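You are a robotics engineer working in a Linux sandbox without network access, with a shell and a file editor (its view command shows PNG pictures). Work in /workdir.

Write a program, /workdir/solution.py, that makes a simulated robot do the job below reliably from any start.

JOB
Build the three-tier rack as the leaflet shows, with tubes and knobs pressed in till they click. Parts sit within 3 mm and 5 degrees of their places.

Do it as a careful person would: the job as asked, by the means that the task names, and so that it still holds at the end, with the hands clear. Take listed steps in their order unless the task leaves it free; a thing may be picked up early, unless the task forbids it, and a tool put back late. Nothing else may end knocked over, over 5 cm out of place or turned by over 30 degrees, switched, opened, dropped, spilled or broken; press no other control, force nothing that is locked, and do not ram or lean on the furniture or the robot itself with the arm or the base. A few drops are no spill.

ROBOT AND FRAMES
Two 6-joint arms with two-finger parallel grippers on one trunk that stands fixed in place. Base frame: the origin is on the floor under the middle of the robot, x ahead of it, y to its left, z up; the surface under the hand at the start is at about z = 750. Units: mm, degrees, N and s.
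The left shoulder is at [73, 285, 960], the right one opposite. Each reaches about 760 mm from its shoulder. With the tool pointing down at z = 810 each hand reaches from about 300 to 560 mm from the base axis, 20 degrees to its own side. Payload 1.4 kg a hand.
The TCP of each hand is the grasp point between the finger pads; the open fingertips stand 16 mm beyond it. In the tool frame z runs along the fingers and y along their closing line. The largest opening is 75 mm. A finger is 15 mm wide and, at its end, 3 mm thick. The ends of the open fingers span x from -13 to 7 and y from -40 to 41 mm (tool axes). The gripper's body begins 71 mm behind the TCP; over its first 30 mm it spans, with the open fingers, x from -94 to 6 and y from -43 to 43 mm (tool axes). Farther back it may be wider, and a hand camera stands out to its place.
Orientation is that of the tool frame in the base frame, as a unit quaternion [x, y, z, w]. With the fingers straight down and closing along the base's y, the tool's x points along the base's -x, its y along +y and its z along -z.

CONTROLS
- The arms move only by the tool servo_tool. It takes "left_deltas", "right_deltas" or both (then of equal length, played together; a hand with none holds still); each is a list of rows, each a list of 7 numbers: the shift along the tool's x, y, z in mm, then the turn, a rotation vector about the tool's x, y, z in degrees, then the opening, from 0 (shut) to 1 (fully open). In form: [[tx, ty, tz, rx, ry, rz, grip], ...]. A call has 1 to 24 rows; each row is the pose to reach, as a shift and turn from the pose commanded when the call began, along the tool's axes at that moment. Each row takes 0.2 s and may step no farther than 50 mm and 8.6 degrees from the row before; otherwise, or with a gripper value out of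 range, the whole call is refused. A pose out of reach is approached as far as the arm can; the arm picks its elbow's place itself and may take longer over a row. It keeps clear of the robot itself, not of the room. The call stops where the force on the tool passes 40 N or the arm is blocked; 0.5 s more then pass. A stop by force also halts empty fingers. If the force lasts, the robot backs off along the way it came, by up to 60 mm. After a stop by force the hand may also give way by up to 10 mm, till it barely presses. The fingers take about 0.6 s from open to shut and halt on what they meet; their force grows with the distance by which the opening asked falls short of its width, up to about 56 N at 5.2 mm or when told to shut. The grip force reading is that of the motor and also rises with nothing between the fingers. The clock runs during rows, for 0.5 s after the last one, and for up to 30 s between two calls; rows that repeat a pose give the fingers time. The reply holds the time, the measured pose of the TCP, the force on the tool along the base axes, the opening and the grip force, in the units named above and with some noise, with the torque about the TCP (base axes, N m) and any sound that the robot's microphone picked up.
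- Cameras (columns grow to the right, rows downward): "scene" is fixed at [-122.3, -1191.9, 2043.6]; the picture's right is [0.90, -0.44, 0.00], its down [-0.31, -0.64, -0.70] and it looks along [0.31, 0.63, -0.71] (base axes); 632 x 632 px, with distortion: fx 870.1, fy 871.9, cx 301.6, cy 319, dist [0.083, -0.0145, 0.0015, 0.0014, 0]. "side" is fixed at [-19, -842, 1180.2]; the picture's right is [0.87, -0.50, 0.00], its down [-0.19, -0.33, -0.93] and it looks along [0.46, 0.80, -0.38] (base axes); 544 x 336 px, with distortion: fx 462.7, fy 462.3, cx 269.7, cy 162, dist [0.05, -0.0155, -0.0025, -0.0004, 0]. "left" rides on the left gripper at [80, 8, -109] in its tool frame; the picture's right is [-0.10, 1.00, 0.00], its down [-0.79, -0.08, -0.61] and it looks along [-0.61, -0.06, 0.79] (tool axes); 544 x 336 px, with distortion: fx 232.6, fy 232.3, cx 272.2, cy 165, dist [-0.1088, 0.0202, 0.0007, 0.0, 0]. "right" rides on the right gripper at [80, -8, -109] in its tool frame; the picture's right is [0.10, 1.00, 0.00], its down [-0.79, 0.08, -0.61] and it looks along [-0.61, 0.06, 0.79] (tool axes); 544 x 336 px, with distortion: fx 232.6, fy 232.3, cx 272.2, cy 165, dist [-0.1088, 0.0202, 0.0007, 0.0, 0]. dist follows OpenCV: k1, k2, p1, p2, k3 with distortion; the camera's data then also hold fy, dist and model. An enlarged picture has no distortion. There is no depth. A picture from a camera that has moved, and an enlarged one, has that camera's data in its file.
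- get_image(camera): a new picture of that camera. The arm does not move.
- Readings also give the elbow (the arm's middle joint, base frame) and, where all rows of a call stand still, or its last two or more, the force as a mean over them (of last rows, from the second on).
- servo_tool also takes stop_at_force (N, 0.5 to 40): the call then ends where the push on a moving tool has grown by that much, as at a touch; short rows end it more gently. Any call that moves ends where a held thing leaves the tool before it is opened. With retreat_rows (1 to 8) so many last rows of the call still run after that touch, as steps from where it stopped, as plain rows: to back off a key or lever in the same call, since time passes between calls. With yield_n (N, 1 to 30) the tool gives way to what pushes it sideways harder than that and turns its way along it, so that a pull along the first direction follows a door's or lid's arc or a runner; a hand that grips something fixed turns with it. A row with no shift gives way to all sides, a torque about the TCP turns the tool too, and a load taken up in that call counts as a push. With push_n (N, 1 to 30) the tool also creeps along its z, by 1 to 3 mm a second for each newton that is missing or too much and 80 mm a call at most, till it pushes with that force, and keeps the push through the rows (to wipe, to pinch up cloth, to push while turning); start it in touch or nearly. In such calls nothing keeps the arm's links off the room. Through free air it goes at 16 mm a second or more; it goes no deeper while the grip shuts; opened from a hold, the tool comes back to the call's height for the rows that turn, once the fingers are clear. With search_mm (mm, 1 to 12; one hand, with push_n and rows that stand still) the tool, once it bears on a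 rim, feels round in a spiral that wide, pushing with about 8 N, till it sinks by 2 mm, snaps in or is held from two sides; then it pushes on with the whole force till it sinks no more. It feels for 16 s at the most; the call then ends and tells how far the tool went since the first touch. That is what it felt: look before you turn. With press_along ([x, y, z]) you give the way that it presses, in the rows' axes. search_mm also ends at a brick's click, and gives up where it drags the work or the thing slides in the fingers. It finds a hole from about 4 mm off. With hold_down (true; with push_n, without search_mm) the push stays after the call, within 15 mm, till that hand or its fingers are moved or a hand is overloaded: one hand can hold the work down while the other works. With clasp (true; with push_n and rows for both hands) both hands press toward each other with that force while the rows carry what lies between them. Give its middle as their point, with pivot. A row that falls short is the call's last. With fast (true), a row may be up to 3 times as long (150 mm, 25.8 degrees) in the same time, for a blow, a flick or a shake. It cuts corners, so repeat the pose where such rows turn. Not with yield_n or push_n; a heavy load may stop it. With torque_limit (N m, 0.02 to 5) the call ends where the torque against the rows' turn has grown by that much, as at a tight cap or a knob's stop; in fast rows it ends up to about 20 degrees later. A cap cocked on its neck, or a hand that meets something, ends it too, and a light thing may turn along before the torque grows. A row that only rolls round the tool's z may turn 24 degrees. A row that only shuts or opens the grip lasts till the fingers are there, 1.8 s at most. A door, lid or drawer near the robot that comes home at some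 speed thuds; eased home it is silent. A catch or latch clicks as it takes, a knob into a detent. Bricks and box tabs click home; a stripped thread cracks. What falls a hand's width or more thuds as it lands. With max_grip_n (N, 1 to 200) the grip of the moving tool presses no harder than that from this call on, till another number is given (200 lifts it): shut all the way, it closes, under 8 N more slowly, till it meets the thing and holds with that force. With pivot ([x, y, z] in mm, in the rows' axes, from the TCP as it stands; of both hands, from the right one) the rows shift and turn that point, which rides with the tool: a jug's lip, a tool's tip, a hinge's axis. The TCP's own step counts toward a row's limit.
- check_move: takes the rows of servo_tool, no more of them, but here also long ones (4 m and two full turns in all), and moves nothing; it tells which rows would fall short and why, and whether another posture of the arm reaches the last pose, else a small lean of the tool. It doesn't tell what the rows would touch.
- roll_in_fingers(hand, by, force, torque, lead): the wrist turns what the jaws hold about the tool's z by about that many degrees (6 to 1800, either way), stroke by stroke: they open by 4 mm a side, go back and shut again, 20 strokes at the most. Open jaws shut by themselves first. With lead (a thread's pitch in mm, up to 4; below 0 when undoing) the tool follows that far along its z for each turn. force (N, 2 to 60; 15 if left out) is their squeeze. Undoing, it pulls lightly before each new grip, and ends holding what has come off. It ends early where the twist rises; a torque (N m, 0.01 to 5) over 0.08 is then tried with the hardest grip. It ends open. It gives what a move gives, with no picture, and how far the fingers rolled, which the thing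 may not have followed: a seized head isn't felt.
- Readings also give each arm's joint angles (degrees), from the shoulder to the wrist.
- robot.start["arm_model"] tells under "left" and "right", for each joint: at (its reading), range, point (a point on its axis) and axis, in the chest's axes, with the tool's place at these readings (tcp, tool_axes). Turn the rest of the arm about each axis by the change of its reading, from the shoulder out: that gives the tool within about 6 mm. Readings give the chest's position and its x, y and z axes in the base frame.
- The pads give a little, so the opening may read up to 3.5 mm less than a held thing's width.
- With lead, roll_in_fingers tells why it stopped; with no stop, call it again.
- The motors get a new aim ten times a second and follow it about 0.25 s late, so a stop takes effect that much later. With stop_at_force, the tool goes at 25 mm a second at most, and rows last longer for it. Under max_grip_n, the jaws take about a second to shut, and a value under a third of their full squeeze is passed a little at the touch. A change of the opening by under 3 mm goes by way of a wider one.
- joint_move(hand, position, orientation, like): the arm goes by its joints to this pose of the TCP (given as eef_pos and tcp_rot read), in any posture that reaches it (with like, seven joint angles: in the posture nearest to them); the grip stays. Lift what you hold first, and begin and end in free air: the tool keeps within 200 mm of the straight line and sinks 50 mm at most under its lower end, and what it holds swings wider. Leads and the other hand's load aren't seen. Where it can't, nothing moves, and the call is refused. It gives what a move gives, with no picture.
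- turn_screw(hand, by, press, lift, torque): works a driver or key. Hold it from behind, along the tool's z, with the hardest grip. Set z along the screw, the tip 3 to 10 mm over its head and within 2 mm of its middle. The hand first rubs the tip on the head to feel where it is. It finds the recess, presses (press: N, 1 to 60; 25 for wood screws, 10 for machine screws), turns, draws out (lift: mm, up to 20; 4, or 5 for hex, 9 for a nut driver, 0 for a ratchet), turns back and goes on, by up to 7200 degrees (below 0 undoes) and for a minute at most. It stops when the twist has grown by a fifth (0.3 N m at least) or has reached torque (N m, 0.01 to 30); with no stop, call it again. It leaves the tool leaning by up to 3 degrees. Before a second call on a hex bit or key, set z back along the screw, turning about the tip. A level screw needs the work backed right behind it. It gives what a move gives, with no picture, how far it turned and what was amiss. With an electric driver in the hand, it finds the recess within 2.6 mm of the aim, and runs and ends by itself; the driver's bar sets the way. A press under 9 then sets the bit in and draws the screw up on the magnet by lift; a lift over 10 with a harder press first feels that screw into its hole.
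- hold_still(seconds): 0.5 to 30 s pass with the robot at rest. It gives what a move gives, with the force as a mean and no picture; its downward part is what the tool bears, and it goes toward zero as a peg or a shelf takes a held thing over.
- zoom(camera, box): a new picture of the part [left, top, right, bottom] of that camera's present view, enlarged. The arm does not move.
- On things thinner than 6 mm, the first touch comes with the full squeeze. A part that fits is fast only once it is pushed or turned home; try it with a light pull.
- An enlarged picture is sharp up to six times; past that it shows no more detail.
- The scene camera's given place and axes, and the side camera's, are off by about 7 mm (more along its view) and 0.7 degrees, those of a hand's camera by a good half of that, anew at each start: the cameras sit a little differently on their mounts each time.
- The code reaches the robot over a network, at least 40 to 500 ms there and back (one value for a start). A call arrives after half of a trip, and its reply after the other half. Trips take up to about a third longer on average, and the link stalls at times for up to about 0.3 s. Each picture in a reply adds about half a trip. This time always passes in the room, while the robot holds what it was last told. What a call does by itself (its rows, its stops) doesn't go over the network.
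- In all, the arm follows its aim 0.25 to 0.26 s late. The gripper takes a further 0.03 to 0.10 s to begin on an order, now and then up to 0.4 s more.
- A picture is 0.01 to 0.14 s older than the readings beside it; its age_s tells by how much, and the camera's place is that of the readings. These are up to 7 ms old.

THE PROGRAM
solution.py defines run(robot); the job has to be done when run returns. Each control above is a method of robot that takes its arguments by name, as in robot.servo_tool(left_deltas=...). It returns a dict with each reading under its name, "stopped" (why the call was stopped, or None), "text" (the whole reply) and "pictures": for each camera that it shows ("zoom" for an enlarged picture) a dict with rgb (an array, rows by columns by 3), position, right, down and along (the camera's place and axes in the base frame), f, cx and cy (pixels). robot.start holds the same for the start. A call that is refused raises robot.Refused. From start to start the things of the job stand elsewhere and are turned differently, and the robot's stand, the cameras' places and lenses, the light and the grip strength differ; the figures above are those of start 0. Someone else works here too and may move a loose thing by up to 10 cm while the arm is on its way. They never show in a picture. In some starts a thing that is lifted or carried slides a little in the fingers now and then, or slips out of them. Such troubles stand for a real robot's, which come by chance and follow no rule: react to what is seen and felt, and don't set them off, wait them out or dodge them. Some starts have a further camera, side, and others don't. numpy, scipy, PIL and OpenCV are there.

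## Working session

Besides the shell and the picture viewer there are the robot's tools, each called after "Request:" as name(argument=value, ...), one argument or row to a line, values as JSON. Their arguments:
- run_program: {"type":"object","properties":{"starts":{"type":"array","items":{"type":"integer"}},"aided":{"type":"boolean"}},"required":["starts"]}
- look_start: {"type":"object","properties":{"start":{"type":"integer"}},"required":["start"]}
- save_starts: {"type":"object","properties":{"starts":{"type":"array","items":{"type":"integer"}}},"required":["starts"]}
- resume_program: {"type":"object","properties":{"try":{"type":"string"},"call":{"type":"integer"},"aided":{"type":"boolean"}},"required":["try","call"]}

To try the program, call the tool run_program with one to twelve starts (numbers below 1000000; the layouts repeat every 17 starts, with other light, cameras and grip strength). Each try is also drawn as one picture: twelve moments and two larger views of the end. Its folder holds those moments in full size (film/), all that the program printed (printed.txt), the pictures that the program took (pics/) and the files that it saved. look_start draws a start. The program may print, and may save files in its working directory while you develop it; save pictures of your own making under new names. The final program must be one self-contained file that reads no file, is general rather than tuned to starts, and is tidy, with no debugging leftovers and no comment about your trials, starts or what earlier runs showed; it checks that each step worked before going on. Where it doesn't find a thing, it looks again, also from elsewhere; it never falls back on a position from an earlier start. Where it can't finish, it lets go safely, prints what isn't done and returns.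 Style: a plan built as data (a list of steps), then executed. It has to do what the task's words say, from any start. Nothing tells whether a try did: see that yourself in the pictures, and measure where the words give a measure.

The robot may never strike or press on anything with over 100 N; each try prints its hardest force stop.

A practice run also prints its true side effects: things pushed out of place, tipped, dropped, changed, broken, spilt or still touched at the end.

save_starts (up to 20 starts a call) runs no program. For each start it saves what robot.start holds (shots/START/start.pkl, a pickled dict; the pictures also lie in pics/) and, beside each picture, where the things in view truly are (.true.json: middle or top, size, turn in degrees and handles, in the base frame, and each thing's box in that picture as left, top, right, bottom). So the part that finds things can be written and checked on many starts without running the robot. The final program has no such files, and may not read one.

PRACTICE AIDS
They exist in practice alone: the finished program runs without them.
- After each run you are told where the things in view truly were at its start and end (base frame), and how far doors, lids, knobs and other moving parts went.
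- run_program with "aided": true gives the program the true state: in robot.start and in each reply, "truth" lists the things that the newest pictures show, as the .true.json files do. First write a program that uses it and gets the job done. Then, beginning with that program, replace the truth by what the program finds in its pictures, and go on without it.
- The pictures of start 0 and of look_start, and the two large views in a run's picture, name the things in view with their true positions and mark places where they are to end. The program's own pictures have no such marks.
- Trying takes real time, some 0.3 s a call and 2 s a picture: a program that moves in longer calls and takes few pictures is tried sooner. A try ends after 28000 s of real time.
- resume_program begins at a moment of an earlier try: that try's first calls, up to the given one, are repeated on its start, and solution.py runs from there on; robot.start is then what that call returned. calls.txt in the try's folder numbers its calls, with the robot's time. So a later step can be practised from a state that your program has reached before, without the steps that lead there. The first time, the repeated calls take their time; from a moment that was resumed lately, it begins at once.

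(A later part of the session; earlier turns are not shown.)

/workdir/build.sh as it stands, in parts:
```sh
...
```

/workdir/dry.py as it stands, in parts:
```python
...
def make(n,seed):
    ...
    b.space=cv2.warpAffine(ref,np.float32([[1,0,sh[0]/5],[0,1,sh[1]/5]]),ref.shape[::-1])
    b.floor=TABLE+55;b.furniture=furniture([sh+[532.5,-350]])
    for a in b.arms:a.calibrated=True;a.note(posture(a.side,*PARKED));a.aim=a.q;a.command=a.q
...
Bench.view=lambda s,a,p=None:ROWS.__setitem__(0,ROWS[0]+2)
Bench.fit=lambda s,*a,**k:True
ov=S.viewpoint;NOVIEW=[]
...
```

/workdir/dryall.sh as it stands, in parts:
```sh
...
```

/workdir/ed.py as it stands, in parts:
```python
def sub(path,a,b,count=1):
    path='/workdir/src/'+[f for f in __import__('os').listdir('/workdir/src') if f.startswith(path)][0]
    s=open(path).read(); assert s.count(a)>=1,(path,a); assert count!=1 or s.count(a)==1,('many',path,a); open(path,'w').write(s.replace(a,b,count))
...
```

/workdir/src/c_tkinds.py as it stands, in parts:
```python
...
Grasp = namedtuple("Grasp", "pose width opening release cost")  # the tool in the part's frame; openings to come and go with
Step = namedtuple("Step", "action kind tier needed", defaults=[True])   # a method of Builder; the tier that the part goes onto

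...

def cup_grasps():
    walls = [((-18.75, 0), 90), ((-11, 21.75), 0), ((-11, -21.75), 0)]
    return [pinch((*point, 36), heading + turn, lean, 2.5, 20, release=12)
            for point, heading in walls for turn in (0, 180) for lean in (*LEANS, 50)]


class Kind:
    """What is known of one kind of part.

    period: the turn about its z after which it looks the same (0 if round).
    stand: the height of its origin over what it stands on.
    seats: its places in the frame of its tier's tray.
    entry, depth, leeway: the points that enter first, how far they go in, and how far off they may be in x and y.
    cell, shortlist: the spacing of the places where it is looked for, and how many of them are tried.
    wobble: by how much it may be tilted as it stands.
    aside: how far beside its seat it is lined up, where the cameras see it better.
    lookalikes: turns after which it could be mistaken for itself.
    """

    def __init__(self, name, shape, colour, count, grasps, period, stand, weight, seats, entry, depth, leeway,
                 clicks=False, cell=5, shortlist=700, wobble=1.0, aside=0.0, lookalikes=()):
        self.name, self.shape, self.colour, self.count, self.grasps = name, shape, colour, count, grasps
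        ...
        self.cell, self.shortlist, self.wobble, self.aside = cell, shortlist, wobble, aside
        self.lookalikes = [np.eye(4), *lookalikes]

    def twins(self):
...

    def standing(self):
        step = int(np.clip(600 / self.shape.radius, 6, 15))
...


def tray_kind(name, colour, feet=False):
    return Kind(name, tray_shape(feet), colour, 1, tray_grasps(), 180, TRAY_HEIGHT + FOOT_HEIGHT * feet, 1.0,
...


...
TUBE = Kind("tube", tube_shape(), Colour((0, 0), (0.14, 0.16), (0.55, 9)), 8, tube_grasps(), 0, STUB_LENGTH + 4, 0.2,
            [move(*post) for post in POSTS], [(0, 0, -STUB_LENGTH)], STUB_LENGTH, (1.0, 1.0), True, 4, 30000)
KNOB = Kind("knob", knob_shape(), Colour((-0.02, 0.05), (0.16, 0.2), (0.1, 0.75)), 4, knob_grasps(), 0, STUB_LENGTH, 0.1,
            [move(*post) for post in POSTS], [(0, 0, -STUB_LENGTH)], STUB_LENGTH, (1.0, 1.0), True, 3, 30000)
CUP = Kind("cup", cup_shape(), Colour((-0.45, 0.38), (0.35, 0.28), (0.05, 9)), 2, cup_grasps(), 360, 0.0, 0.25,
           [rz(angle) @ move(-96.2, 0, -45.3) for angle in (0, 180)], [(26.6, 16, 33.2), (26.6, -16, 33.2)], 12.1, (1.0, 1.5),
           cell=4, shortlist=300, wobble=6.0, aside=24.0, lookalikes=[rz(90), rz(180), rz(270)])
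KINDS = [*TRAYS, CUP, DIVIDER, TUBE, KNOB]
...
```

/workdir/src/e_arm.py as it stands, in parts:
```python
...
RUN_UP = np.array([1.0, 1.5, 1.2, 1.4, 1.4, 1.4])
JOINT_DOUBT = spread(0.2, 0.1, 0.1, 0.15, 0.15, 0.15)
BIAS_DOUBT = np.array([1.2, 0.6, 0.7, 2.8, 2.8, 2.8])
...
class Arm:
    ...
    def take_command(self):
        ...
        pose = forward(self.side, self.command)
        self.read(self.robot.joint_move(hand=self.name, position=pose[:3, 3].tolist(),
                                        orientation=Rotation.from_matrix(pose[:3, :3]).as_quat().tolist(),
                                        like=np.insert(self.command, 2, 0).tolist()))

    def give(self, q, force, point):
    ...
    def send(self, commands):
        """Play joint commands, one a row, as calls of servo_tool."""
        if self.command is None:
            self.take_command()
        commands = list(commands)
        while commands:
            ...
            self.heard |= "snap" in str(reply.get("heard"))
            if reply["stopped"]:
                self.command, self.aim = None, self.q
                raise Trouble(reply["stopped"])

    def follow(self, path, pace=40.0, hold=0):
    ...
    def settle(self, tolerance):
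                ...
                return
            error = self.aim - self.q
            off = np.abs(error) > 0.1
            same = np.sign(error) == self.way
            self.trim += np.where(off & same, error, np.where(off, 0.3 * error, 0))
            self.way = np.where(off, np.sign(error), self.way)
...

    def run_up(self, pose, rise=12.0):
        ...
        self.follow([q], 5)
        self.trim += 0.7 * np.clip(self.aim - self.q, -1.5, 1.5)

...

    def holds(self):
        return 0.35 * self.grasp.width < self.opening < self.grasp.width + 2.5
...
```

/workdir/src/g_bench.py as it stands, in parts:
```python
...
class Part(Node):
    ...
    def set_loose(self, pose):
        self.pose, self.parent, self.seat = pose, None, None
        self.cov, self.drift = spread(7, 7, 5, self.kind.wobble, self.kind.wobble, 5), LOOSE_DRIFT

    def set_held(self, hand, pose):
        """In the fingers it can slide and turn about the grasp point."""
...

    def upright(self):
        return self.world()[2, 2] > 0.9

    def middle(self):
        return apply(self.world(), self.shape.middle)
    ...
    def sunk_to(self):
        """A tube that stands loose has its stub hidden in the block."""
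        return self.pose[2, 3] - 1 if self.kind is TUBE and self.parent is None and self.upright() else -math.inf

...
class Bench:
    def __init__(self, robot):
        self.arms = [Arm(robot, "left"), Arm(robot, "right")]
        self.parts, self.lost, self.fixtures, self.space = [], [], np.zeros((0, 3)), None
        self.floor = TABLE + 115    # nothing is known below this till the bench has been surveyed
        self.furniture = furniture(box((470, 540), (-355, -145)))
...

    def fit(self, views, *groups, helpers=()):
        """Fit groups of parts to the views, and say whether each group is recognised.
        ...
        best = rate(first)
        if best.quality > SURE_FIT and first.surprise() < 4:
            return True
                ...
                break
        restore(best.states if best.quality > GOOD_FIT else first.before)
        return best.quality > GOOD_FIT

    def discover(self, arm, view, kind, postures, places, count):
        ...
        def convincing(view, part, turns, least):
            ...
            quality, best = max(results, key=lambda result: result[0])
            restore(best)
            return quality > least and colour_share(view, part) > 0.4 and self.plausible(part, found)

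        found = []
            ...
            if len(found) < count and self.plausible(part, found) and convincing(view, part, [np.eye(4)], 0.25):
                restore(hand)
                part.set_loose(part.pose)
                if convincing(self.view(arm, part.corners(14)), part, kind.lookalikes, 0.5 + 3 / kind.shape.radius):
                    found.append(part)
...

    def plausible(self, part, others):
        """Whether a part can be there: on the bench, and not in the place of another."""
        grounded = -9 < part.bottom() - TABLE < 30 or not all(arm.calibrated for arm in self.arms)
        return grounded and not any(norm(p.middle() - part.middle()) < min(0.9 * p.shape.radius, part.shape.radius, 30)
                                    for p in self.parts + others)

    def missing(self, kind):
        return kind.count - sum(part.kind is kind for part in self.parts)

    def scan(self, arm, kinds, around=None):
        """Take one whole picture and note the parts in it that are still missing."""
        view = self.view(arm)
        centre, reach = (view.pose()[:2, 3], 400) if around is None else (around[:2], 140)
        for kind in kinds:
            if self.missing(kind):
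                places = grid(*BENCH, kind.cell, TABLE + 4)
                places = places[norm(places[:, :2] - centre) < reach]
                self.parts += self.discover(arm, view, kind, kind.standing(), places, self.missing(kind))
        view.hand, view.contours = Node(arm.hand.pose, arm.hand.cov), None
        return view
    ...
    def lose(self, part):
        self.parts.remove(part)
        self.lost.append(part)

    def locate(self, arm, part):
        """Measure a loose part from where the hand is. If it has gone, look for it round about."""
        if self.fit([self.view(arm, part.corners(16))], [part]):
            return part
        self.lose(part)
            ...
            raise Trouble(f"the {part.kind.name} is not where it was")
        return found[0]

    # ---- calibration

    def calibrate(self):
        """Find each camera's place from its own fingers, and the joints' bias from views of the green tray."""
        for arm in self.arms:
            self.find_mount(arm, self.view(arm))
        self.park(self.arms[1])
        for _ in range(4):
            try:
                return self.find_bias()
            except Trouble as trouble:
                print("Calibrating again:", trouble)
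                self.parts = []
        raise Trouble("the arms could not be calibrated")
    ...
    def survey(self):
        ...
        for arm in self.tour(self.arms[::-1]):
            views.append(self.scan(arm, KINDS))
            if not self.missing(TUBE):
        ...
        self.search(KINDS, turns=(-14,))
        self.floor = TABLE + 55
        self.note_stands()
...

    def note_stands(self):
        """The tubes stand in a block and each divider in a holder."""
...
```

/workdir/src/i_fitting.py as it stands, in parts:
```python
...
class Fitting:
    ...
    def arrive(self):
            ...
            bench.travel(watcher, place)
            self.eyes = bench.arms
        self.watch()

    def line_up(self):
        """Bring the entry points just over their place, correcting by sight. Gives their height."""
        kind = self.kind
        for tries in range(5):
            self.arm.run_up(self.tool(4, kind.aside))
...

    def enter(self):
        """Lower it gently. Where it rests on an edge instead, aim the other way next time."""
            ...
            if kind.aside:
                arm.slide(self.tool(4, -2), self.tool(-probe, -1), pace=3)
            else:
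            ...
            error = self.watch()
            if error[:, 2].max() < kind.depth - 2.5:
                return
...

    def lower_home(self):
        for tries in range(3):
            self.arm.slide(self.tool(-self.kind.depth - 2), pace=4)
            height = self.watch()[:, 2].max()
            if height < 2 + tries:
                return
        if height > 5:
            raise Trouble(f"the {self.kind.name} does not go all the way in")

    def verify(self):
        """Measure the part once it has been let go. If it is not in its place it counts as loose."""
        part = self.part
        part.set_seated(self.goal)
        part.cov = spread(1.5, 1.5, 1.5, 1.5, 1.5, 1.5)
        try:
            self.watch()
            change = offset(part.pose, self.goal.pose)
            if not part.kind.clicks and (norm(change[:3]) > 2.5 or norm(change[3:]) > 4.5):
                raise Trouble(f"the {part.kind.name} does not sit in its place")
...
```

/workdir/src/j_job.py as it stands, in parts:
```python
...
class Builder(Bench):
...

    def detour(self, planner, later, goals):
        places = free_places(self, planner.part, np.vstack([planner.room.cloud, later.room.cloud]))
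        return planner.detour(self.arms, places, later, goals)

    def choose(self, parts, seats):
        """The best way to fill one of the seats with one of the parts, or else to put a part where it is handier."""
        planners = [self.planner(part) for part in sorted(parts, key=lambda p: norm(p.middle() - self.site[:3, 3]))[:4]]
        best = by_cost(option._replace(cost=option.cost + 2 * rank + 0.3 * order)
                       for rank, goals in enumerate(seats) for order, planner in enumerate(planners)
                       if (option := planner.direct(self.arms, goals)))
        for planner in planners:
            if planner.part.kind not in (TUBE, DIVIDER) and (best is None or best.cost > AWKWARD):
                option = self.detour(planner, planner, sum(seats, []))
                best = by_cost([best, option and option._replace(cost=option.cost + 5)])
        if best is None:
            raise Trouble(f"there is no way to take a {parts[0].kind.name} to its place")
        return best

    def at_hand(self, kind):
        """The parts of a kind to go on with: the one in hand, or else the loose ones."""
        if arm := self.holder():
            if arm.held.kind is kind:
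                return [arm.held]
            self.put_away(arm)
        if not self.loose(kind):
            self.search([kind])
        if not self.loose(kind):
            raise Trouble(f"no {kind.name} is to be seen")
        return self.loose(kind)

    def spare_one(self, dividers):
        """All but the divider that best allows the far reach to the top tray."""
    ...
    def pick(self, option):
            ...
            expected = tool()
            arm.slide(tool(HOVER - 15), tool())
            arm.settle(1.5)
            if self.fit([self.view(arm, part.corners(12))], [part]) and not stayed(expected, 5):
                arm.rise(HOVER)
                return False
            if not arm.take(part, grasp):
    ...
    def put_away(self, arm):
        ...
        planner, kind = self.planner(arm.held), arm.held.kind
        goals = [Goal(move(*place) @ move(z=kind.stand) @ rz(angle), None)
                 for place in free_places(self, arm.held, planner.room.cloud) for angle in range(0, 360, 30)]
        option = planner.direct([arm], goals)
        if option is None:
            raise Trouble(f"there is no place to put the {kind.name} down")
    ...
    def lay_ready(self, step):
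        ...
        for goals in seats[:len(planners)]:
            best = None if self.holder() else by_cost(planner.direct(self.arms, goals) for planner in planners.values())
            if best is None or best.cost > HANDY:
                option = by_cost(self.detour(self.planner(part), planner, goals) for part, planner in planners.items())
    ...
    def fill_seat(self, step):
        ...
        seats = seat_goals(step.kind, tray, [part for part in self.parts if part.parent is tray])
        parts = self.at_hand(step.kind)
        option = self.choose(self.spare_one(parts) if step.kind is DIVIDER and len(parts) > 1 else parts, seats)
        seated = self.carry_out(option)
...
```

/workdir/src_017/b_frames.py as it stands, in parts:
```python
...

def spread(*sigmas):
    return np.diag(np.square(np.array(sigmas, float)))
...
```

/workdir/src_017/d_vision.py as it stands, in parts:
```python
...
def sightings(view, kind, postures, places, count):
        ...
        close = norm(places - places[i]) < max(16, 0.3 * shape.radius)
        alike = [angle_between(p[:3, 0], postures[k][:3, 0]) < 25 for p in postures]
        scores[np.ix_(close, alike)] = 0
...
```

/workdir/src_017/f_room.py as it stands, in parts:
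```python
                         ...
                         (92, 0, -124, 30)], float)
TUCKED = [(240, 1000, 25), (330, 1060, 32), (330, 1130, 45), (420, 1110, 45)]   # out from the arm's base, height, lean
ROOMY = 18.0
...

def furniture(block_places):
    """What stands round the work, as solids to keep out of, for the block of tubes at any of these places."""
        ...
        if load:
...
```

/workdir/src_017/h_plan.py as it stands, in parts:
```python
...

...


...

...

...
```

```bash
cd /workdir; rm -rf src_018; cp -r src src_018; cat > /tmp/w/e.py <<'E'
import sys;sys.path.insert(0,'/workdir')
from ed import *
# ---- arm
sub('e_','''        self.read(self.robot.joint_move(hand=self.name, position=pose[:3, 3].tolist(),
                                        orientation=Rotation.from_matrix(pose[:3, :3]).as_quat().tolist(),
                                        like=np.insert(self.command, 2, 0).tolist()))
''','''        with contextlib.suppress(self.robot.Refused):
            self.read(self.robot.joint_move(hand=self.name, position=pose[:3, 3].tolist(),
                                            orientation=Rotation.from_matrix(pose[:3, :3]).as_quat().tolist(),
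                                            like=np.insert(self.command, 2, 0).tolist()))
''')
sub('e_','''            if reply["stopped"]:
                self.command, self.aim = None, self.q
                raise Trouble(reply["stopped"])
''','''            short = "out of reach" in reply["text"]
            if reply["stopped"] or short and norm((forward(self.side, last) - forward(self.side, self.reading))[:3, 3]) > 12:
                self.command, self.aim, self.trim = None, self.q, np.zeros(6)
                raise Trouble(reply["stopped"] or f"the {self.name} arm cannot follow")
            if short:
                self.take_command()
''')
sub('e_','''                return
            error = self.aim - self.q
''','''                return
            if norm(self.miss()[:3]) > 10:
                raise Trouble(f"something holds the {self.name} hand back")
            error = self.aim - self.q
''')
sub('e_','self.trim += np.where(off & same, error, np.where(off, 0.3 * error, 0))','self.trim = np.clip(self.trim + off * np.where(same, 1, 0.3) * error, -MOST_TRIM, MOST_TRIM)')
sub('e_','self.trim += 0.7 * np.clip(self.aim - self.q, -1.5, 1.5)','self.trim = np.clip(self.trim + 0.7 * np.clip(self.aim - self.q, -1.5, 1.5), -MOST_TRIM, MOST_TRIM)')
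sub('e_','JOINT_DOUBT =','MOST_TRIM = 2.0\nJOINT_DOUBT =')
sub('e_','''        if self.command is None:
            self.take_command()
        self.send(np.linspace(self.command, self.reading, 4)[1:])''','''        self.send([self.reading] if self.command is None else np.linspace(self.command, self.reading, 4)[1:])''')
# ---- room
sub('f_','TUCKED =','''GUARD_SPHERES = np.array([(100, 0, -129, 27)] + [(x, y * s, z, radius) for s in (1, -1) for x, y, z, radius in (
    (-15, 20, -22, 53), (-60, 42, -72, 58), (-22, 43, -55, 59))], float)
TUCKED =''')
sub('f_','def furniture(','''def guard_gap(side, reading, opening):
    """The robot refuses to bring some generous spheres round the hand near its own stand."""
    centres = GUARD_SPHERES[:, :3] + np.outer((0, 1, 0, 0, -1, 0, 0), (0, opening / 2, 0))
    beyond = apply(forward(side, reading), centres)[:, ::2] - (140, 848)
    return (norm(np.maximum(beyond, 0)) - GUARD_SPHERES[:, 3]).min() - 3


def furniture(''')
sub('f_','''        gaps = [40.0, self.bounds_gap(apply(tool, np.vstack([apply(pose, solid.skin) for solid, pose in pieces])))]
''','''        gaps = [40.0, guard_gap(arm.side, q - arm.bias, opening), sphere_gap(np.vstack([links[-2:], hand]), links[:3]) + 10,
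                self.bounds_gap(apply(tool, np.vstack([apply(pose, solid.skin) for solid, pose in pieces])))]
''')
# ---- kinds
between('c_t','def cup_grasps','class Kind','''def cup_grasps():
    """One finger goes into the cup; it is shifted with the lean so as to stay in the middle of the opening."""
    walls = [((-18.75, 0), 90, (*LEANS, 50), 0), ((0, 21.75), 0, LEANS[1:-1], 1), ((0, -21.75), 0, LEANS[1:-1], 1)]
    return [pinch((*point, 36) + 0.24 * (lean - 26) * rz(heading + turn)[:3, 0], heading + turn, lean, 2.5, 22, cost=cost, release=12)
            for point, heading, leans, cost in walls for turn in (0, 180) for lean in leans]


def fallen(height, point, width, roll=0, tilt=90):
    """One way to lie on the table, along x, and the grasps across a point of the part that just clear the table.

    With the greatest lean the hand can turn the part upright without touching the table before or after.
    """
    pose = move(z=height) @ ry(tilt) @ rz(roll) @ move(*np.negative(point))
    grasps = [pinch((0, 0, height), heading, lean, width, width + 20,
                    max(6, 16 - (height - 1.5 - 7 * math.sin(lean * RAD)) / math.cos(lean * RAD)), -excess(lean, 22, 18))
              for heading in (0, 180) for lean in (2, 12, 21, 31, 45)]
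    return Fall(pose, [grasp._replace(pose=inv(pose) @ grasp.pose) for grasp in grasps])


''')
sub('c_t','Step = namedtuple','Fall = namedtuple("Fall", "pose grasps")\nStep = namedtuple')
sub('h_','''def excess(value, limit, unit):
    return (np.maximum(value - limit, 0) / unit) ** 2


''','')
sub('b_','def spread(','''def excess(value, limit, unit):
    return (np.maximum(value - limit, 0) / unit) ** 2


def spread(''')
sub('c_t','''    lookalikes: turns after which it could be mistaken for itself.
''','''    lookalikes: turns after which it could be mistaken for itself.
    falls: the ways in which it may lie once it has fallen over.
''')
sub('c_t','aside=0.0, lookalikes=()):','aside=0.0, lookalikes=(), falls=()):')
sub('c_t','''        self.lookalikes = [np.eye(4), *lookalikes]
''','''        self.lookalikes, self.falls = [np.eye(4), *lookalikes], falls
        self.convincing = 0.5 + 3 / shape.radius    # small outlines fit by chance more easily
''')
between('c_t','    def standing(self)','def tray_kind','''    def standing(self, step):
        return [move(z=self.stand) @ rz(angle) for angle in range(0, self.period or 1, step)]

    def lying(self, step):
        return [rz(angle) @ fall.pose for fall in self.falls for angle in range(0, 360, step)]


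''')
sub('c_t','(1.0, 1.0), True, 4, 30000)','(1.0, 1.0), True, 4, 30000,\n            falls=[fallen(7, (0, 0, 48), 14)])')
sub('c_t','(1.0, 1.0), True, 3, 30000)','(1.0, 1.0), True, 3, 30000,\n            falls=[fallen(9, (0, 0, 5.5), 18)])')
sub('c_t','lookalikes=[rz(90), rz(180), rz(270)])','''lookalikes=[rz(90), rz(180), rz(270)],
           falls=[fallen(20, (0, 0, 34), 46, 180), fallen(27.5, (0, 0, 34), 46, 0, 76.5),
                  fallen(23, (4, 0, 38), 48, 90), fallen(23, (4, 0, 38), 48, 270)])''')
sub('d_','''        alike = [angle_between(p[:3, 0], postures[k][:3, 0]) < 25 for p in postures]''','''        alike = [norm(offset(posture, postures[k])[3:]) < 25 for posture in postures]''')
E
python3 /tmp/w/e.py; grep -n "standing()" src/*.py
```

```text
src/g_bench.py:184:                self.parts += self.discover(arm, view, kind, kind.standing(), places, self.missing(kind))
```

```bash
cd /workdir; cat > /tmp/w/e.py <<'E'
import sys;sys.path.insert(0,'/workdir')
from ed import *
between('c_t','    def standing(self, step)','def tray_kind','''    def postures(self, step, fall=None):
        """Its poses on the table, every so many degrees: standing, or lying in one way."""
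        pose, period = (fall.pose, 360) if fall else (move(z=self.stand), self.period or 1)
        return [rz(angle) @ pose for angle in range(0, period, step)]


''')
# ---- bench
sub('g_','''        self.cov, self.drift = spread(7, 7, 5, self.kind.wobble, self.kind.wobble, 5), LOOSE_DRIFT
''','''        self.cov, self.drift = spread(7, 7, 5, self.kind.wobble, self.kind.wobble, 5), LOOSE_DRIFT
        self.fall = max(self.kind.falls * int(pose[2, 2] < 0.7), key=lambda fall: fall.pose[2, :3] @ pose[2, :3], default=None)
''')
sub('g_','''    def upright(self):
        return self.world()[2, 2] > 0.9

''','''    def in_block(self):
        return self.kind is TUBE and self.parent is None and self.fall is None

''')
sub('g_','if self.kind is TUBE and self.parent is None and self.upright() else','if self.in_block() else')
sub('g_','''        self.parts, self.lost, self.fixtures, self.space = [], [], np.zeros((0, 3)), None
''','''        self.parts, self.lost, self.phantoms, self.may_lie = [], [], [], {KNOB}
        self.fixtures, self.space, self.block = np.zeros((0, 3)), None, None
''')
sub('g_','def fit(self, views, *groups, helpers=()):','def fit(self, views, *groups, helpers=(), least=GOOD_FIT):')
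sub('g_','if best.quality > SURE_FIT and first.surprise() < 4:','if best.quality > max(least, SURE_FIT) and first.surprise() < 4:')
sub('g_','''        restore(best.states if best.quality > GOOD_FIT else first.before)
        return best.quality > GOOD_FIT''','''        restore(best.states if best.quality > least else first.before)
        return best.quality > least''')
sub('g_','kind.lookalikes, 0.5 + 3 / kind.shape.radius)','kind.lookalikes, kind.convincing)')
sub('g_','''            restore(best)
''','''            restore(best)
            part.set_loose(part.pose)
''')
sub('g_','''                restore(hand)
                part.set_loose(part.pose)
''','''                restore(hand)
''')
between('g_','    def plausible','    def missing','''    def plausible(self, part, others):
        """Whether a part can be there: on the bench, not in the place of another, and not where one was felt for in vain."""
        def coincides(other):
            apart = 28 if other.kind is part.kind else min(0.9 * other.shape.radius, part.shape.radius, 30)
            return norm(other.middle() - part.middle()) < apart

        grounded = -9 < part.bottom() - TABLE < 30 or not all(arm.calibrated for arm in self.arms)
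        in_vain = sum(coincides(p) for p in self.phantoms if p.kind is part.kind and p.fall is part.fall)
        return grounded and self.on_bench(part) and in_vain < 2 and not any(map(coincides, self.parts + others))

    def on_bench(self, part):
        """The block of tubes shows where the table's edge is, and where alone tubes stand."""
        ray = np.zeros(2) if self.block is None else part.middle()[:2] - self.block
        return norm(ray) < 170 if part.in_block() else ray[0] > -310

''')
between('g_','        for kind in kinds:\n            if self.missing(kind):','        view.hand, view.contours','''        for kind, lying in itertools.product(kinds, (False, True)):
            if self.missing(kind) and (not lying or thorough and kind in self.may_lie and kind.falls):
                step, places = int(np.clip(600 / kind.shape.radius, 6, 15)), grid(*BENCH, kind.cell, TABLE + 4)
                postures = [pose for fall in (kind.falls if lying else [None]) for pose in kind.postures(step, fall)]
                places = places[norm(places[:, :2] - centre) < reach]
                self.parts += self.discover(arm, view, kind, postures, places, self.missing(kind))
''')
sub('g_','''    def scan(self, arm, kinds, around=None):
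        """Take one whole picture and note the parts in it that are still missing."""''','''    def scan(self, arm, kinds, around=None, thorough=True):
        """Take one whole picture and note the parts in it that are still missing; if thorough, fallen ones too."""''')
sub('g_','''        self.lost.append(part)
''','''        self.lost.append(part)
        self.may_lie.add(part.kind)
''')
sub('g_','if self.fit([self.view(arm, part.corners(16))], [part]):\n            return part','if self.fit([self.view(arm, part.corners(16))], [part], least=part.kind.convincing - 0.04):\n            return part')
sub('g_','''        return found[0]

''','''        return found[0]

    def find_rack(self, arm, tray):
        """Look round about for one of the rack's trays, and take the whole rack to be where that is seen."""
        kind, root, expected = tray.kind, tray.lineage()[-1], tray.world()
        places = grid(*np.add.outer(expected[:2, 3], (-130, 131)), kind.cell, expected[2, 3] - kind.stand)
        for _, pose in sightings(self.view(arm), kind, kind.postures(6), places, 3):
            before = snapshot([root])
            twin = pose if pose[:3, 0] @ expected[:3, 0] > 0 else pose @ rz(180)
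            root.pose, root.cov = twin @ inv(expected) @ root.pose, spread(7, 7, 1, 0.5, 0.5, 5)
            if self.fit([self.view(arm, tray.corners(16))], [tray], least=SURE_FIT):
                return
            restore(before)

''')
between('g_','            views.append(self.scan(arm, KINDS))','        self.floor = TABLE + 55','''            views.append(self.scan(arm, KINDS, thorough=False))
            self.note_block()
        self.search(KINDS, turns=(-14,))
        self.note_block()
''')
sub('g_','''    def note_stands(self):''','''    def note_block(self):
        places = [part.pose[:2, 3] for part in self.parts if part.in_block()]
        if len(places) > 2:
            self.block = np.median(places, 0)
            self.parts = [part for part in self.parts if self.on_bench(part)]
        if not self.missing(TUBE):
            self.furniture = furniture([np.mean(places, 0)])

    def note_stands(self):''')
# ---- planner
sub('h_','room._replace(floor=TABLE + 8)','room._replace(floor=TABLE + (-6 if part.fall else 8))')
sub('h_','        worst = strain(arm.reach(tool))\n','        worst = strain(arm.reach(tool)) if tool[2, 2] < -0.6 else math.inf\n')
between('h_','    def holds(self','    def best(self','''    def holds(self, arms):
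        """The pairs (arm, grasp) that have the part, or can take it where it is."""
        part = self.part
        holds = [(arm, arm.hold()) for arm in arms if arm.held is part]
        return holds or self.able(arms, (part.fall or part.kind).grasps, [Goal(part.world(), None)])

    def able(self, arms, grasps, goals):
        """The pairs (arm, grasp) that reach one of the goals."""
        ends = [goal.end(self.part.kind) for goal in goals]
        return [(arm, grasp) for arm, grasp in itertools.product(arms, grasps)
                if any(self.effort(arm, pose @ grasp.pose, *lift) < math.inf for pose, lift in ends)]

''')
between('h_','    def detour(self','        best = None\n        for rough','''    def detour(self, arms, places, later, goals, fall=None):
        """The best way to stand or lay it at one of these places, counting in how the later planner gets on to the goals."""
        kind = self.part.kind
        holds, later_holds = self.holds(arms), later.able(arms, (fall or kind).grasps, goals)
        twins = [np.eye(4)] if fall else kind.twins()

        def weigh(rest, roughly=False):
            option = self.best(holds, self.start(), [Goal(rest @ twin, None) for twin in twins], roughly)
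            onward = option and later.best(later_holds, rest, goals, roughly)
            return option and option._replace(cost=option.cost / 2 + (onward.cost if onward else LOST_CAUSE))

        rests = [move(*place) @ posture for place in places for posture in kind.postures(30, fall)]
''')
sub('h_','cup.best(cup.holds(bench.arms, goals), None, goals)','cup.best(cup.able(bench.arms, CUP.grasps, goals), None, goals)')
sub('h_','''def top_tray(site):''','''def table_goals(kind, places):
    return [Goal(move(*place) @ move(z=kind.stand) @ rz(angle), None) for place in places for angle in range(0, 360, 30)]


def top_tray(site):''')
# ---- fitting
sub('i_','''            self.eyes = bench.arms
        self.watch()
''','''            self.eyes = bench.arms
        try:
            self.watch()
        except Trouble:
            bench.find_rack(bench.other(arm) if place is not None else arm, self.goal.tray)
            raise
''')
sub('i_','''    def enter(self):''','''    def move_in(self):
        """Bring a part that was lined up beside its seat in sideways, till it leans on the tray."""
        for beyond in (2, 4, 6):
            self.arm.slide(self.tool(5, -beyond), pace=3)
            if self.watch()[:, 0].min() > -self.kind.leeway[0]:
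                return
        raise Trouble(f"the {self.kind.name} does not get to the tray")

    def enter(self):''')
sub('i_','''                arm.slide(self.tool(4, -2), self.tool(-probe, -1), pace=3)''','''                self.move_in()
                arm.slide(self.tool(-probe, -1.5), pace=3)''')
sub('i_','if error[:, 2].max() < kind.depth - 2.5:','if error[:, 2].max() < kind.depth - 2.5 and np.abs(error[:, :2]).max() < 3.5:')
between('i_','    def lower_home','    def verify','''    def lower_home(self):
        """Lower it all the way; where it is free to be off to one side, lift it a little and centre it."""
        kind = self.kind
        for tries in range(4):
            self.arm.slide(self.tool(-kind.depth - 2), pace=4)
            error = self.watch()
            height, sideways = error[:, 2].max(), error[:, 1].mean()
            if kind.aside and abs(sideways) > 1.2 + 0.2 * tries and tries < 3:
                self.aim[1] -= 0.7 * sideways
                self.arm.slide(self.tool(4 - kind.depth), pace=3)
            elif height < 2 + tries:
                return
        raise Trouble(f"the {kind.name} does not go all the way in")

''')
sub('i_','''            change = offset(part.pose, self.goal.pose)
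            if not part.kind.clicks and (norm(change[:3]) > 2.5 or''','''            change = offset(*(pose @ move(*part.shape.middle) for pose in (part.pose, self.goal.pose)))
            if not part.kind.clicks and (norm(change[:3]) > 2.6 or''')
# ---- job
between('j_','    def detour(self','    def at_hand','''    def detour(self, planner, later, goals):
        """The best way to stand a part where it is handier, or else to turn a fallen one to where it can be righted."""
        part = planner.part
        places = free_places(self, part, np.vstack([planner.room.cloud, later.room.cloud]))
        stands = part.kind not in (TUBE, DIVIDER)
        option = planner.detour(self.arms, places, later, goals) if stands else None
        if option is None and part.fall:
            return planner.detour(self.arms, places, planner, table_goals(part.kind, places[:4]) if stands else goals, part.fall)
        return option

    def choose(self, parts, seats):
        """The best way to fill one of the seats with one of the parts, or else to put a part where it is handier."""
        planners = [self.planner(part) for part in sorted(parts, key=lambda p: norm(p.middle() - self.site[:3, 3]))[:4]]
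        best = by_cost(option._replace(cost=option.cost + 2 * rank + 0.3 * order)
                       for rank, goals in enumerate(seats) for order, planner in enumerate(planners)
                       if (option := planner.direct(self.arms, goals)))
        for planner in planners:
            if best is None or best.cost > AWKWARD:
                option = self.detour(planner, planner, sum(seats, []))
                best = by_cost([best, option and option._replace(cost=option.cost + 5)])
        if best is None:
            for part in parts:
                if part.parent is None and part.kind is not GREEN:
                    self.lose(part)
            raise Trouble(f"there is no way to take a {parts[0].kind.name} to its place")
        return best

''')
between('j_','            arm.slide(tool(HOVER - 15), tool())','        arm.rise(HOVER)\n        arm.check_hold()','''            arm.slide(tool(HOVER - 15), tool(22))
            arm.settle(2.0)
            arm.slide(tool(), pace=6)
            arm.settle(1.5)
            seen = self.fit([self.view(arm, part.corners(12))], [part])
            if not (stayed(expected, 5) if seen else arm.setbacks_near(expected)):
                arm.rise(HOVER)
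                raise Trouble(f"the {part.kind.name} is not between the fingers")
            if not arm.take(part, grasp):
                arm.rise(HOVER)
                self.lose(part)
                self.phantoms.append(part)
                raise Trouble(f"the fingers did not close on the {part.kind.name}")
''')
sub('j_','''        goals = [Goal(move(*place) @ move(z=kind.stand) @ rz(angle), None)
                 for place in free_places(self, arm.held, planner.room.cloud) for angle in range(0, 360, 30)]
        option = planner.direct([arm], goals)
''','''        places, fall = free_places(self, arm.held, planner.room.cloud), arm.held.fall
        lying = [Goal(move(*place) @ posture, None) for place in places for posture in kind.postures(30, fall)]
        option = planner.direct([arm], lying if fall else table_goals(kind, places))
''')
sub('j_','''        parts = self.at_hand(step.kind)
        option =''','''        self.site, parts = self.trays[0].world(), self.at_hand(step.kind)
        parts = [part for part in parts if self.astray(part)] or parts
        option =''')
sub('j_','''    def spare_one(self''','''    def astray(self, part):
        """Whether a loose part has ended up on the rack or in it."""
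        x, y, _ = np.abs(apply(inv(self.site), part.middle()))
        return x < 115 and y < 55

    def spare_one(self''')
E
python3 /tmp/w/e.py && ./build.sh && python3 lint.py; grep -n "upright" src/*.py; echo "stop=99" > dev.cfg; sed -i 's/b.floor=TABLE+55;/b.floor=TABLE+55;b.block=sh+[532.5,-350];/' dry.py; ./dryall.sh 2>&1 | cut -c1-260
```

```text
undefined set()
unused {'persistent_load', 'fill_seat', 'clear_site', 'lay_ready', 'found_rack', 'glob', 'persistent_id', 'pics'}
no such attr set()
src/c_tkinds.py:49:    With the greatest lean the hand can turn the part upright without touching the table before or after.
0 ok step 24 34s sim 807s site [340. -10.] 150 noview [] cuR2.7* cuR2.7* grL1.1* cuR4.7* piL1.4 crL2.0 diR0.6 knR3.0 knR3.6 knR2.5 knR2.9 cuR3.7 cuR2.5 set()
    centre, reach = (view.pose()[:2, 3], 400) if around is None else (around[:2], 140)
                     ^^^^^^^^^
AttributeError: 'NoneType' object has no attribute 'pose'
2 ok step 24 79s sim 884s site [ 320.   80.] -30 noview [] knL2.2* grL0.7* cuL12.9* piL3.1 crL1.4 diR1.2 knL4.1 knR4.8 knR2.8 knR4.6 cuL10.1* cuR6.6 cuL23.9* cuR15.0* cuR8.2 set()
3 ok step 24 58s sim 806s site [340. -10.] -45 noview [] knL2.2* grL0.9* cuR0.9* cuR3.2* piL1.8 crL2.2 diR0.4 knR2.8 knR2.8 knR2.1 knL5.0 cuR1.2 cuR2.7 set()
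4 ok step 24 32s sim 775s site [350.  -0.] -45 noview [] cuR2.9* grL0.9* cuR5.2* piL0.4 crL2.2 diR0.6 knR3.2 knR3.1 knR5.8 knR5.6 cuR2.1 cuR5.1 set()
5 FAIL step 23 79s sim 1045s site [ 340.    0.] 135 noview [] grL0.7* cuL6.4* piL1.5 crL1.6 diR0.5 knR3.2 knL3.5 knR3.5 knR4.9 cuR3.5 cuL36.3* cuL35.5* cuL35.5* cuL35.5* cuL35.5* cuL35.5* cuL35.5* cuL35.5* cuL35.5* cuL35.5* cuL35.5* cuL35.5* cuL35.5* cuL35.5* 
6 ok step 24 75s sim 835s site [ 340.   40.] 150 noview [] knL2.2* knL2.2* grL0.8* cuL7.8* cuL4.8* piL1.6 crL0.6 diR0.9 knR4.4 knL3.6 knR4.3 knL3.4 cuR6.5 cuR7.8 set()
7 ok step 24 52s sim 798s site [ 340.   10.] -30 noview [] cuR2.5* grR1.6* cuR2.6* knL2.4* piL1.9 crL0.8 diR0.7 knR3.7 knR3.2 knR3.2 knL3.5 cuR2.6 cuR2.1 set()
    centre, reach = (view.pose()[:2, 3], 400) if around is None else (around[:2], 140)
                     ^^^^^^^^^
AttributeError: 'NoneType' object has no attribute 'pose'
9 ok step 24 39s sim 777s site [ 340.   40.] 150 noview [] cuR3.6* cuR4.0* grL0.9* piL1.9 crL0.4 diR1.1 knR4.2 knR4.1 knR4.8 knR5.0 cuR3.7 cuR3.5 set()
11 ok step 24 32s sim 788s site [ 340.    0.] 135 noview [] cuR2.1* grL1.9* cuL6.5* piL1.8 crL2.2 diR0.5 knR2.9 knR2.8 knR2.9 knR5.4 cuR1.1 cuR5.5 set()
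10 FAIL step 23 80s sim 1061s site [340.  -0.] 135 noview [] cuR2.3* grL1.3* piL1.9 crL2.4 diR0.5 knR3.3 knR2.9 knL3.4 knR4.6 cuR1.3 cuL35.7* cuL35.3* cuL35.4* cuL35.6* cuL35.6* cuL35.5* cuL35.5* cuL35.5* cuL35.5* cuL35.5* cuL35.5* cuL35.5* cuL35.5* cuL35.5* c
    centre, reach = (view.pose()[:2, 3], 400) if around is None else (around[:2], 140)
                     ^^^^^^^^^
AttributeError: 'NoneType' object has no attribute 'pose'
    centre, reach = (view.pose()[:2, 3], 400) if around is None else (around[:2], 140)
                     ^^^^^^^^^
AttributeError: 'NoneType' object has no attribute 'pose'
13 FAIL step 23 88s sim 1093s site [340.  -0.] 135 noview [] cuL30.4* grL1.1* cuR1.8* cuR15.2* piL1.8 crL2.0 diR0.5 knL2.7 knR3.1 knR5.4 knR2.5 cuR1.5 cuL36.3* cuL35.6* cuL35.5* cuL35.5* cuL35.5* cuL35.5* cuL35.5* cuL35.5* cuL35.5* cuL35.5* cuL35.5* cuL35.5* c
16 FAIL step 23 103s sim 1081s site [ 360.    0.] -45 noview [] knL2.6* grL1.3* cuL2.2* piL0.4 crL2.3 diR0.7 knL3.5 knR4.4 knL3.6 knR4.6 cuR2.1 cuL35.9* cuL35.3* cuL35.4* cuL35.6* cuL35.6* cuL35.5* cuL35.5* cuL35.5* cuL35.5* cuL35.5* cuL35.5* cuL35.5* cuL35.5*
15 ok step 24 115s sim 941s site [360.  -0.] 135 noview [] knL2.2* knL2.3* grL0.8* cuR1.7* cuL6.8* knR2.6* piL0.4 crL1.9 diR0.7 knL3.3 knR4.3 knL4.8 knL3.3 cuR5.6 cuL35.8* cuL16.4* cuR5.2 {"Trouble('there is no clear way for the left hand') fill_seat|carry_out
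```

```bash
cd /workdir; cat > /tmp/w/e.py <<'E'
import sys;sys.path.insert(0,'/workdir')
from ed import *
between('c_t','def cup_grasps','def fallen','''def cup_grasps():
    """By the wall opposite the hook, with the inner finger kept in the middle of the opening, or across both sides."""
    leans = (*LEANS, 50)
    by_wall = [pinch((-18.75, 0.24 * (lean - 26) * s, 36), 90 * s, lean, 2.5, 22, release=12) for s in (1, -1) for lean in leans]
    return by_wall + [pinch((x, 0, 36), heading, lean, 46, 64, cost=-x / 15, release=54)
                      for x in (0, -15) for heading in (0, 180) for lean in leans]


''')
E
python3 /tmp/w/e.py && ./build.sh; python3 - <<'E'
s=open('/workdir/dry.py').read()
s=s.replace("Bench.fit=lambda","def nosearch(*a,**k):raise SystemExit('SEARCH '+[l for l in LOG if l.startswith('TROUBLE')][-1]+f' {sys.argv[1]} step {S._D.n}')\nBench.search=nosearch\nBench.fit=lambda")
open('/workdir/dry.py','w').write(s)
E
./dryall.sh 2>&1 | cut -c1-230
```

```text
0 ok step 24 47s sim 806s site [340. -10.] 150 noview [] cuR2.7* cuR2.7* grL1.1* cuR5.0* piL1.4 crL2.0 diR0.6 knR3.0 knR3.6 knR2.5 knR2.9 cuR4.0 cuR2.5 set()
SEARCH TROUBLE Trouble('there is no way to take a divider to its place') fill_seat|choose 1 step 17
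2 ok step 24 87s sim 827s site [ 320.   80.] -30 noview [] knL2.2* grL0.7* cuL5.6* cuL11.6* piL3.1 crL1.4 diR1.2 knL4.1 knR4.8 knR2.8 knR4.6 cuL5.5 cuR10.4 set()
3 ok step 24 72s sim 799s site [340. -10.] -45 noview [] knL2.2* grL0.9* cuL0.8* cuL5.1* piL1.8 crL2.2 diR0.4 knR2.8 knR2.8 knR2.1 knL5.0 cuR0.9 cuL4.9 set()
4 ok step 24 53s sim 798s site [350.  -0.] -45 noview [] cuL4.6* grL0.9* cuR2.3* cuR5.3* piL0.4 crL2.2 diR0.6 knR3.2 knR3.1 knR5.8 knR5.6 cuR1.2 cuR5.1 set()
5 ok step 24 44s sim 771s site [ 340.    0.] 135 noview [] grL0.7* cuL6.1* cuL5.7* piL1.5 crL1.6 diR0.5 knR3.2 knL3.5 knR3.5 knR4.9 cuR3.5 cuL4.9 set()
7 ok step 24 73s sim 798s site [ 340.   10.] -30 noview [] cuR2.5* grR1.6* cuR2.6* knL2.4* piL1.9 crL0.8 diR0.7 knR3.7 knR3.2 knR3.2 knL3.5 cuR2.6 cuR2.1 set()
6 ok step 24 77s sim 790s site [ 340.   40.] 150 noview [] knL2.2* knL2.2* grL0.8* cuL4.3* piL1.6 crL0.6 diR0.9 knR4.4 knL3.6 knR4.3 knL3.4 cuL6.0 cuR4.6 set()
9 ok step 24 35s sim 782s site [ 340.   40.] 135 noview [] cuL5.0* cuR1.2* grL0.8* piL1.8 crL0.5 diR1.1 knR3.5 knR4.7 knR4.2 knR6.0 cuR0.9 cuL4.9 set()
SEARCH TROUBLE Trouble('there is no way to take a tube to its place') fill_seat|choose 8 step 9
10 ok step 24 31s sim 803s site [340.  -0.] 135 noview [] cuL5.1* grL1.3* cuL5.5* cuL6.1* piL1.9 crL2.4 diR0.5 knR3.3 knR2.9 knL3.4 knR4.6 cuR3.3 cuL5.0 set()
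11 ok step 24 27s sim 775s site [ 340.    0.] 135 noview [] cuL5.3* grL1.9* cuL1.3* piL1.8 crL2.2 diR0.5 knR2.9 knR2.8 knR2.9 knR5.4 cuR1.1 cuL4.9 set()
13 ok step 24 25s sim 799s site [340.  -0.] 135 noview [] cuL5.2* grL1.1* cuL5.5* cuL5.9* piL1.8 crL2.0 diR0.5 knL2.5 knR3.1 knR5.4 knR2.5 cuR3.5 cuL5.1 set()
SEARCH TROUBLE Trouble('there is no way to take a tube to its place') fill_seat|choose 12 step 9
SEARCH TROUBLE Trouble('there is no way to take a tube to its place') fill_seat|choose 14 step 9
16 ok step 24 50s sim 797s site [ 360.    0.] -45 noview [] knL2.6* grL1.3* cuL2.0* cuL5.7* piL0.4 crL2.3 diR0.7 knL3.5 knR4.4 knL3.6 knR4.6 cuR2.1 cuL5.0 set()
15 ok step 24 83s sim 824s site [360.  -0.] 135 noview [] knL2.2* knL2.3* grL0.8* cuR1.7* knR2.6* piL0.4 crL1.9 diR0.7 knL3.3 knR4.3 knL4.8 knL3.3 cuR3.6 cuL7.5 set()
```

```bash
cd /workdir; cat > /tmp/w/d1.py <<'E'
import sys;sys.path.insert(0,'/workdir')
from dry import *
import dry
n,step=int(sys.argv[1]),int(sys.argv[2]);b=make(n,0);S._D.n=-1;b.site=choose_site(b,b.loose(GREEN)[0])
for s in PLAN[:step]:b.perform(s)
s=PLAN[step];tray=b.trays[s.tier];seats=seat_goals(s.kind,tray,[p for p in b.parts if p.parent is tray])
print('site',b.site[:2,3],bearing(b.site[:3,0]),[g[0].world()[:3,3] for g in seats]);print(*[l[:130] for l in LOG if l.startswith('PICK')][-3:],sep='\n')
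def parts(arm,T,o):
    q=arm.reach(T)
    if strain(q)==math.inf:return None
    l,h=arm_spheres(arm.side,q)
    return f'str {strain(q):.1f} guard {guard_gap(arm.side,q,o):.0f} own {sphere_gap(np.vstack([l[-2:],h]),l[:3])+10:.0f} all {pl.room.clearance(arm,q,o):.0f}'
for p in b.loose(s.kind)[:1]:
    pl=b.planner(p);print(p.middle());out=[]
    if s.kind is DIVIDER:
      for arm in b.arms:
        for g in s.kind.grasps:
            a=parts(arm,p.world()@g.pose,g.opening)
            if a:print(arm.name,S._tool(p.world()@g.pose),a,[parts(arm,G.arrival(s.kind)@g.pose,22) for G in seats[0]])
    else:
      for arm in b.arms[1:]:
        for g in s.kind.grasps:
            T=seats[0][0].world()@g.pose;a=parts(arm,T,34)
            if a and int(a.split()[-1])>-8 and float(a.split()[1])<6:print(arm.name,S._tool(T)[-16:],a,'| up',parts(arm,move(z=39)@T,34))
E
(timeout 200 python3 /tmp/w/d1.py 1 17 > /tmp/w/a.txt 2>&1 & timeout 200 python3 /tmp/w/d1.py 8 9 > /tmp/w/b.txt 2>&1; wait); cut -c1-200 /tmp/w/a.txt | head -24; cut -c1-150 /tmp/w/b.txt | head -30
```

```text
site [ 290.   90.] -30.00000000000001 [array([ 290.,   90.,  983.])]
PICK tube at [ 455. -234.  809.] right cost 0.0 pick [ 453.9 -234.2  828.8] hd 10 lean 21 place [ 343.9   12.7  961.8] hd 50 lean 
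PICK tube at [ 510. -234.  809.] right cost 1.4 pick [ 508.5 -234.3  828.6] hd 10 lean 31 place [ 197.    97.5  961.6] hd 110 lean
PICK cream tray at [ 326.  357.  777.] left cost 1.2 pick [ 304.7  299.9  783.5] hd -49 lean 21 place [  288.5    29.1  1005.5] hd
[ 295. -220.  781.]
left [ 289.4 -220.   794.8] hd 0 lean 44 str 6.9 guard -30 own 229 all -30 [None, None]
right [ 296.1 -220.   796.9] hd 0 lean 8 str 0.0 guard 88 own 89 all 11 [None, None]
right [ 294.7 -220.   797. ] hd -0 lean 2 str 0.0 guard 60 own 72 all 12 [None, None]
right [ 293.3 -220.   796.8] hd 0 lean 12 str 0.1 guard 31 own 62 all 14 [None, None]
right [ 292.1 -220.   796.5] hd 0 lean 21 str 0.4 guard 5 own 62 all 5 [None, None]
right [ 291.5 -220.   796.2] hd 0 lean 26 str 1.2 guard -9 own 59 all -9 [None, None]
site [280. -10.] -30.000000000000004 [array([186.5,  -1. , 792. ])]
PICK tube at [ 448. -168.  809.] right cost 0.0 pick [ 446.9 -168.2  828.8] hd 10 lean 21 place [372.9 -19.8 848.8] hd 50 lean 21 
PICK tube at [ 448. -224.  809.] right cost 1.8 pick [ 446.9 -224.2  828.8] hd 10 lean 21 place [ 226.4   66.   848.8] hd 150 lean
PICK tube at [ 503. -168.  809.] right cost 0.0 pick [ 501.9 -168.2  828.8] hd 10 lean 21 place [333.6 -87.1 848.8] hd 30 lean 21 
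[ 503. -224.  809.]
```

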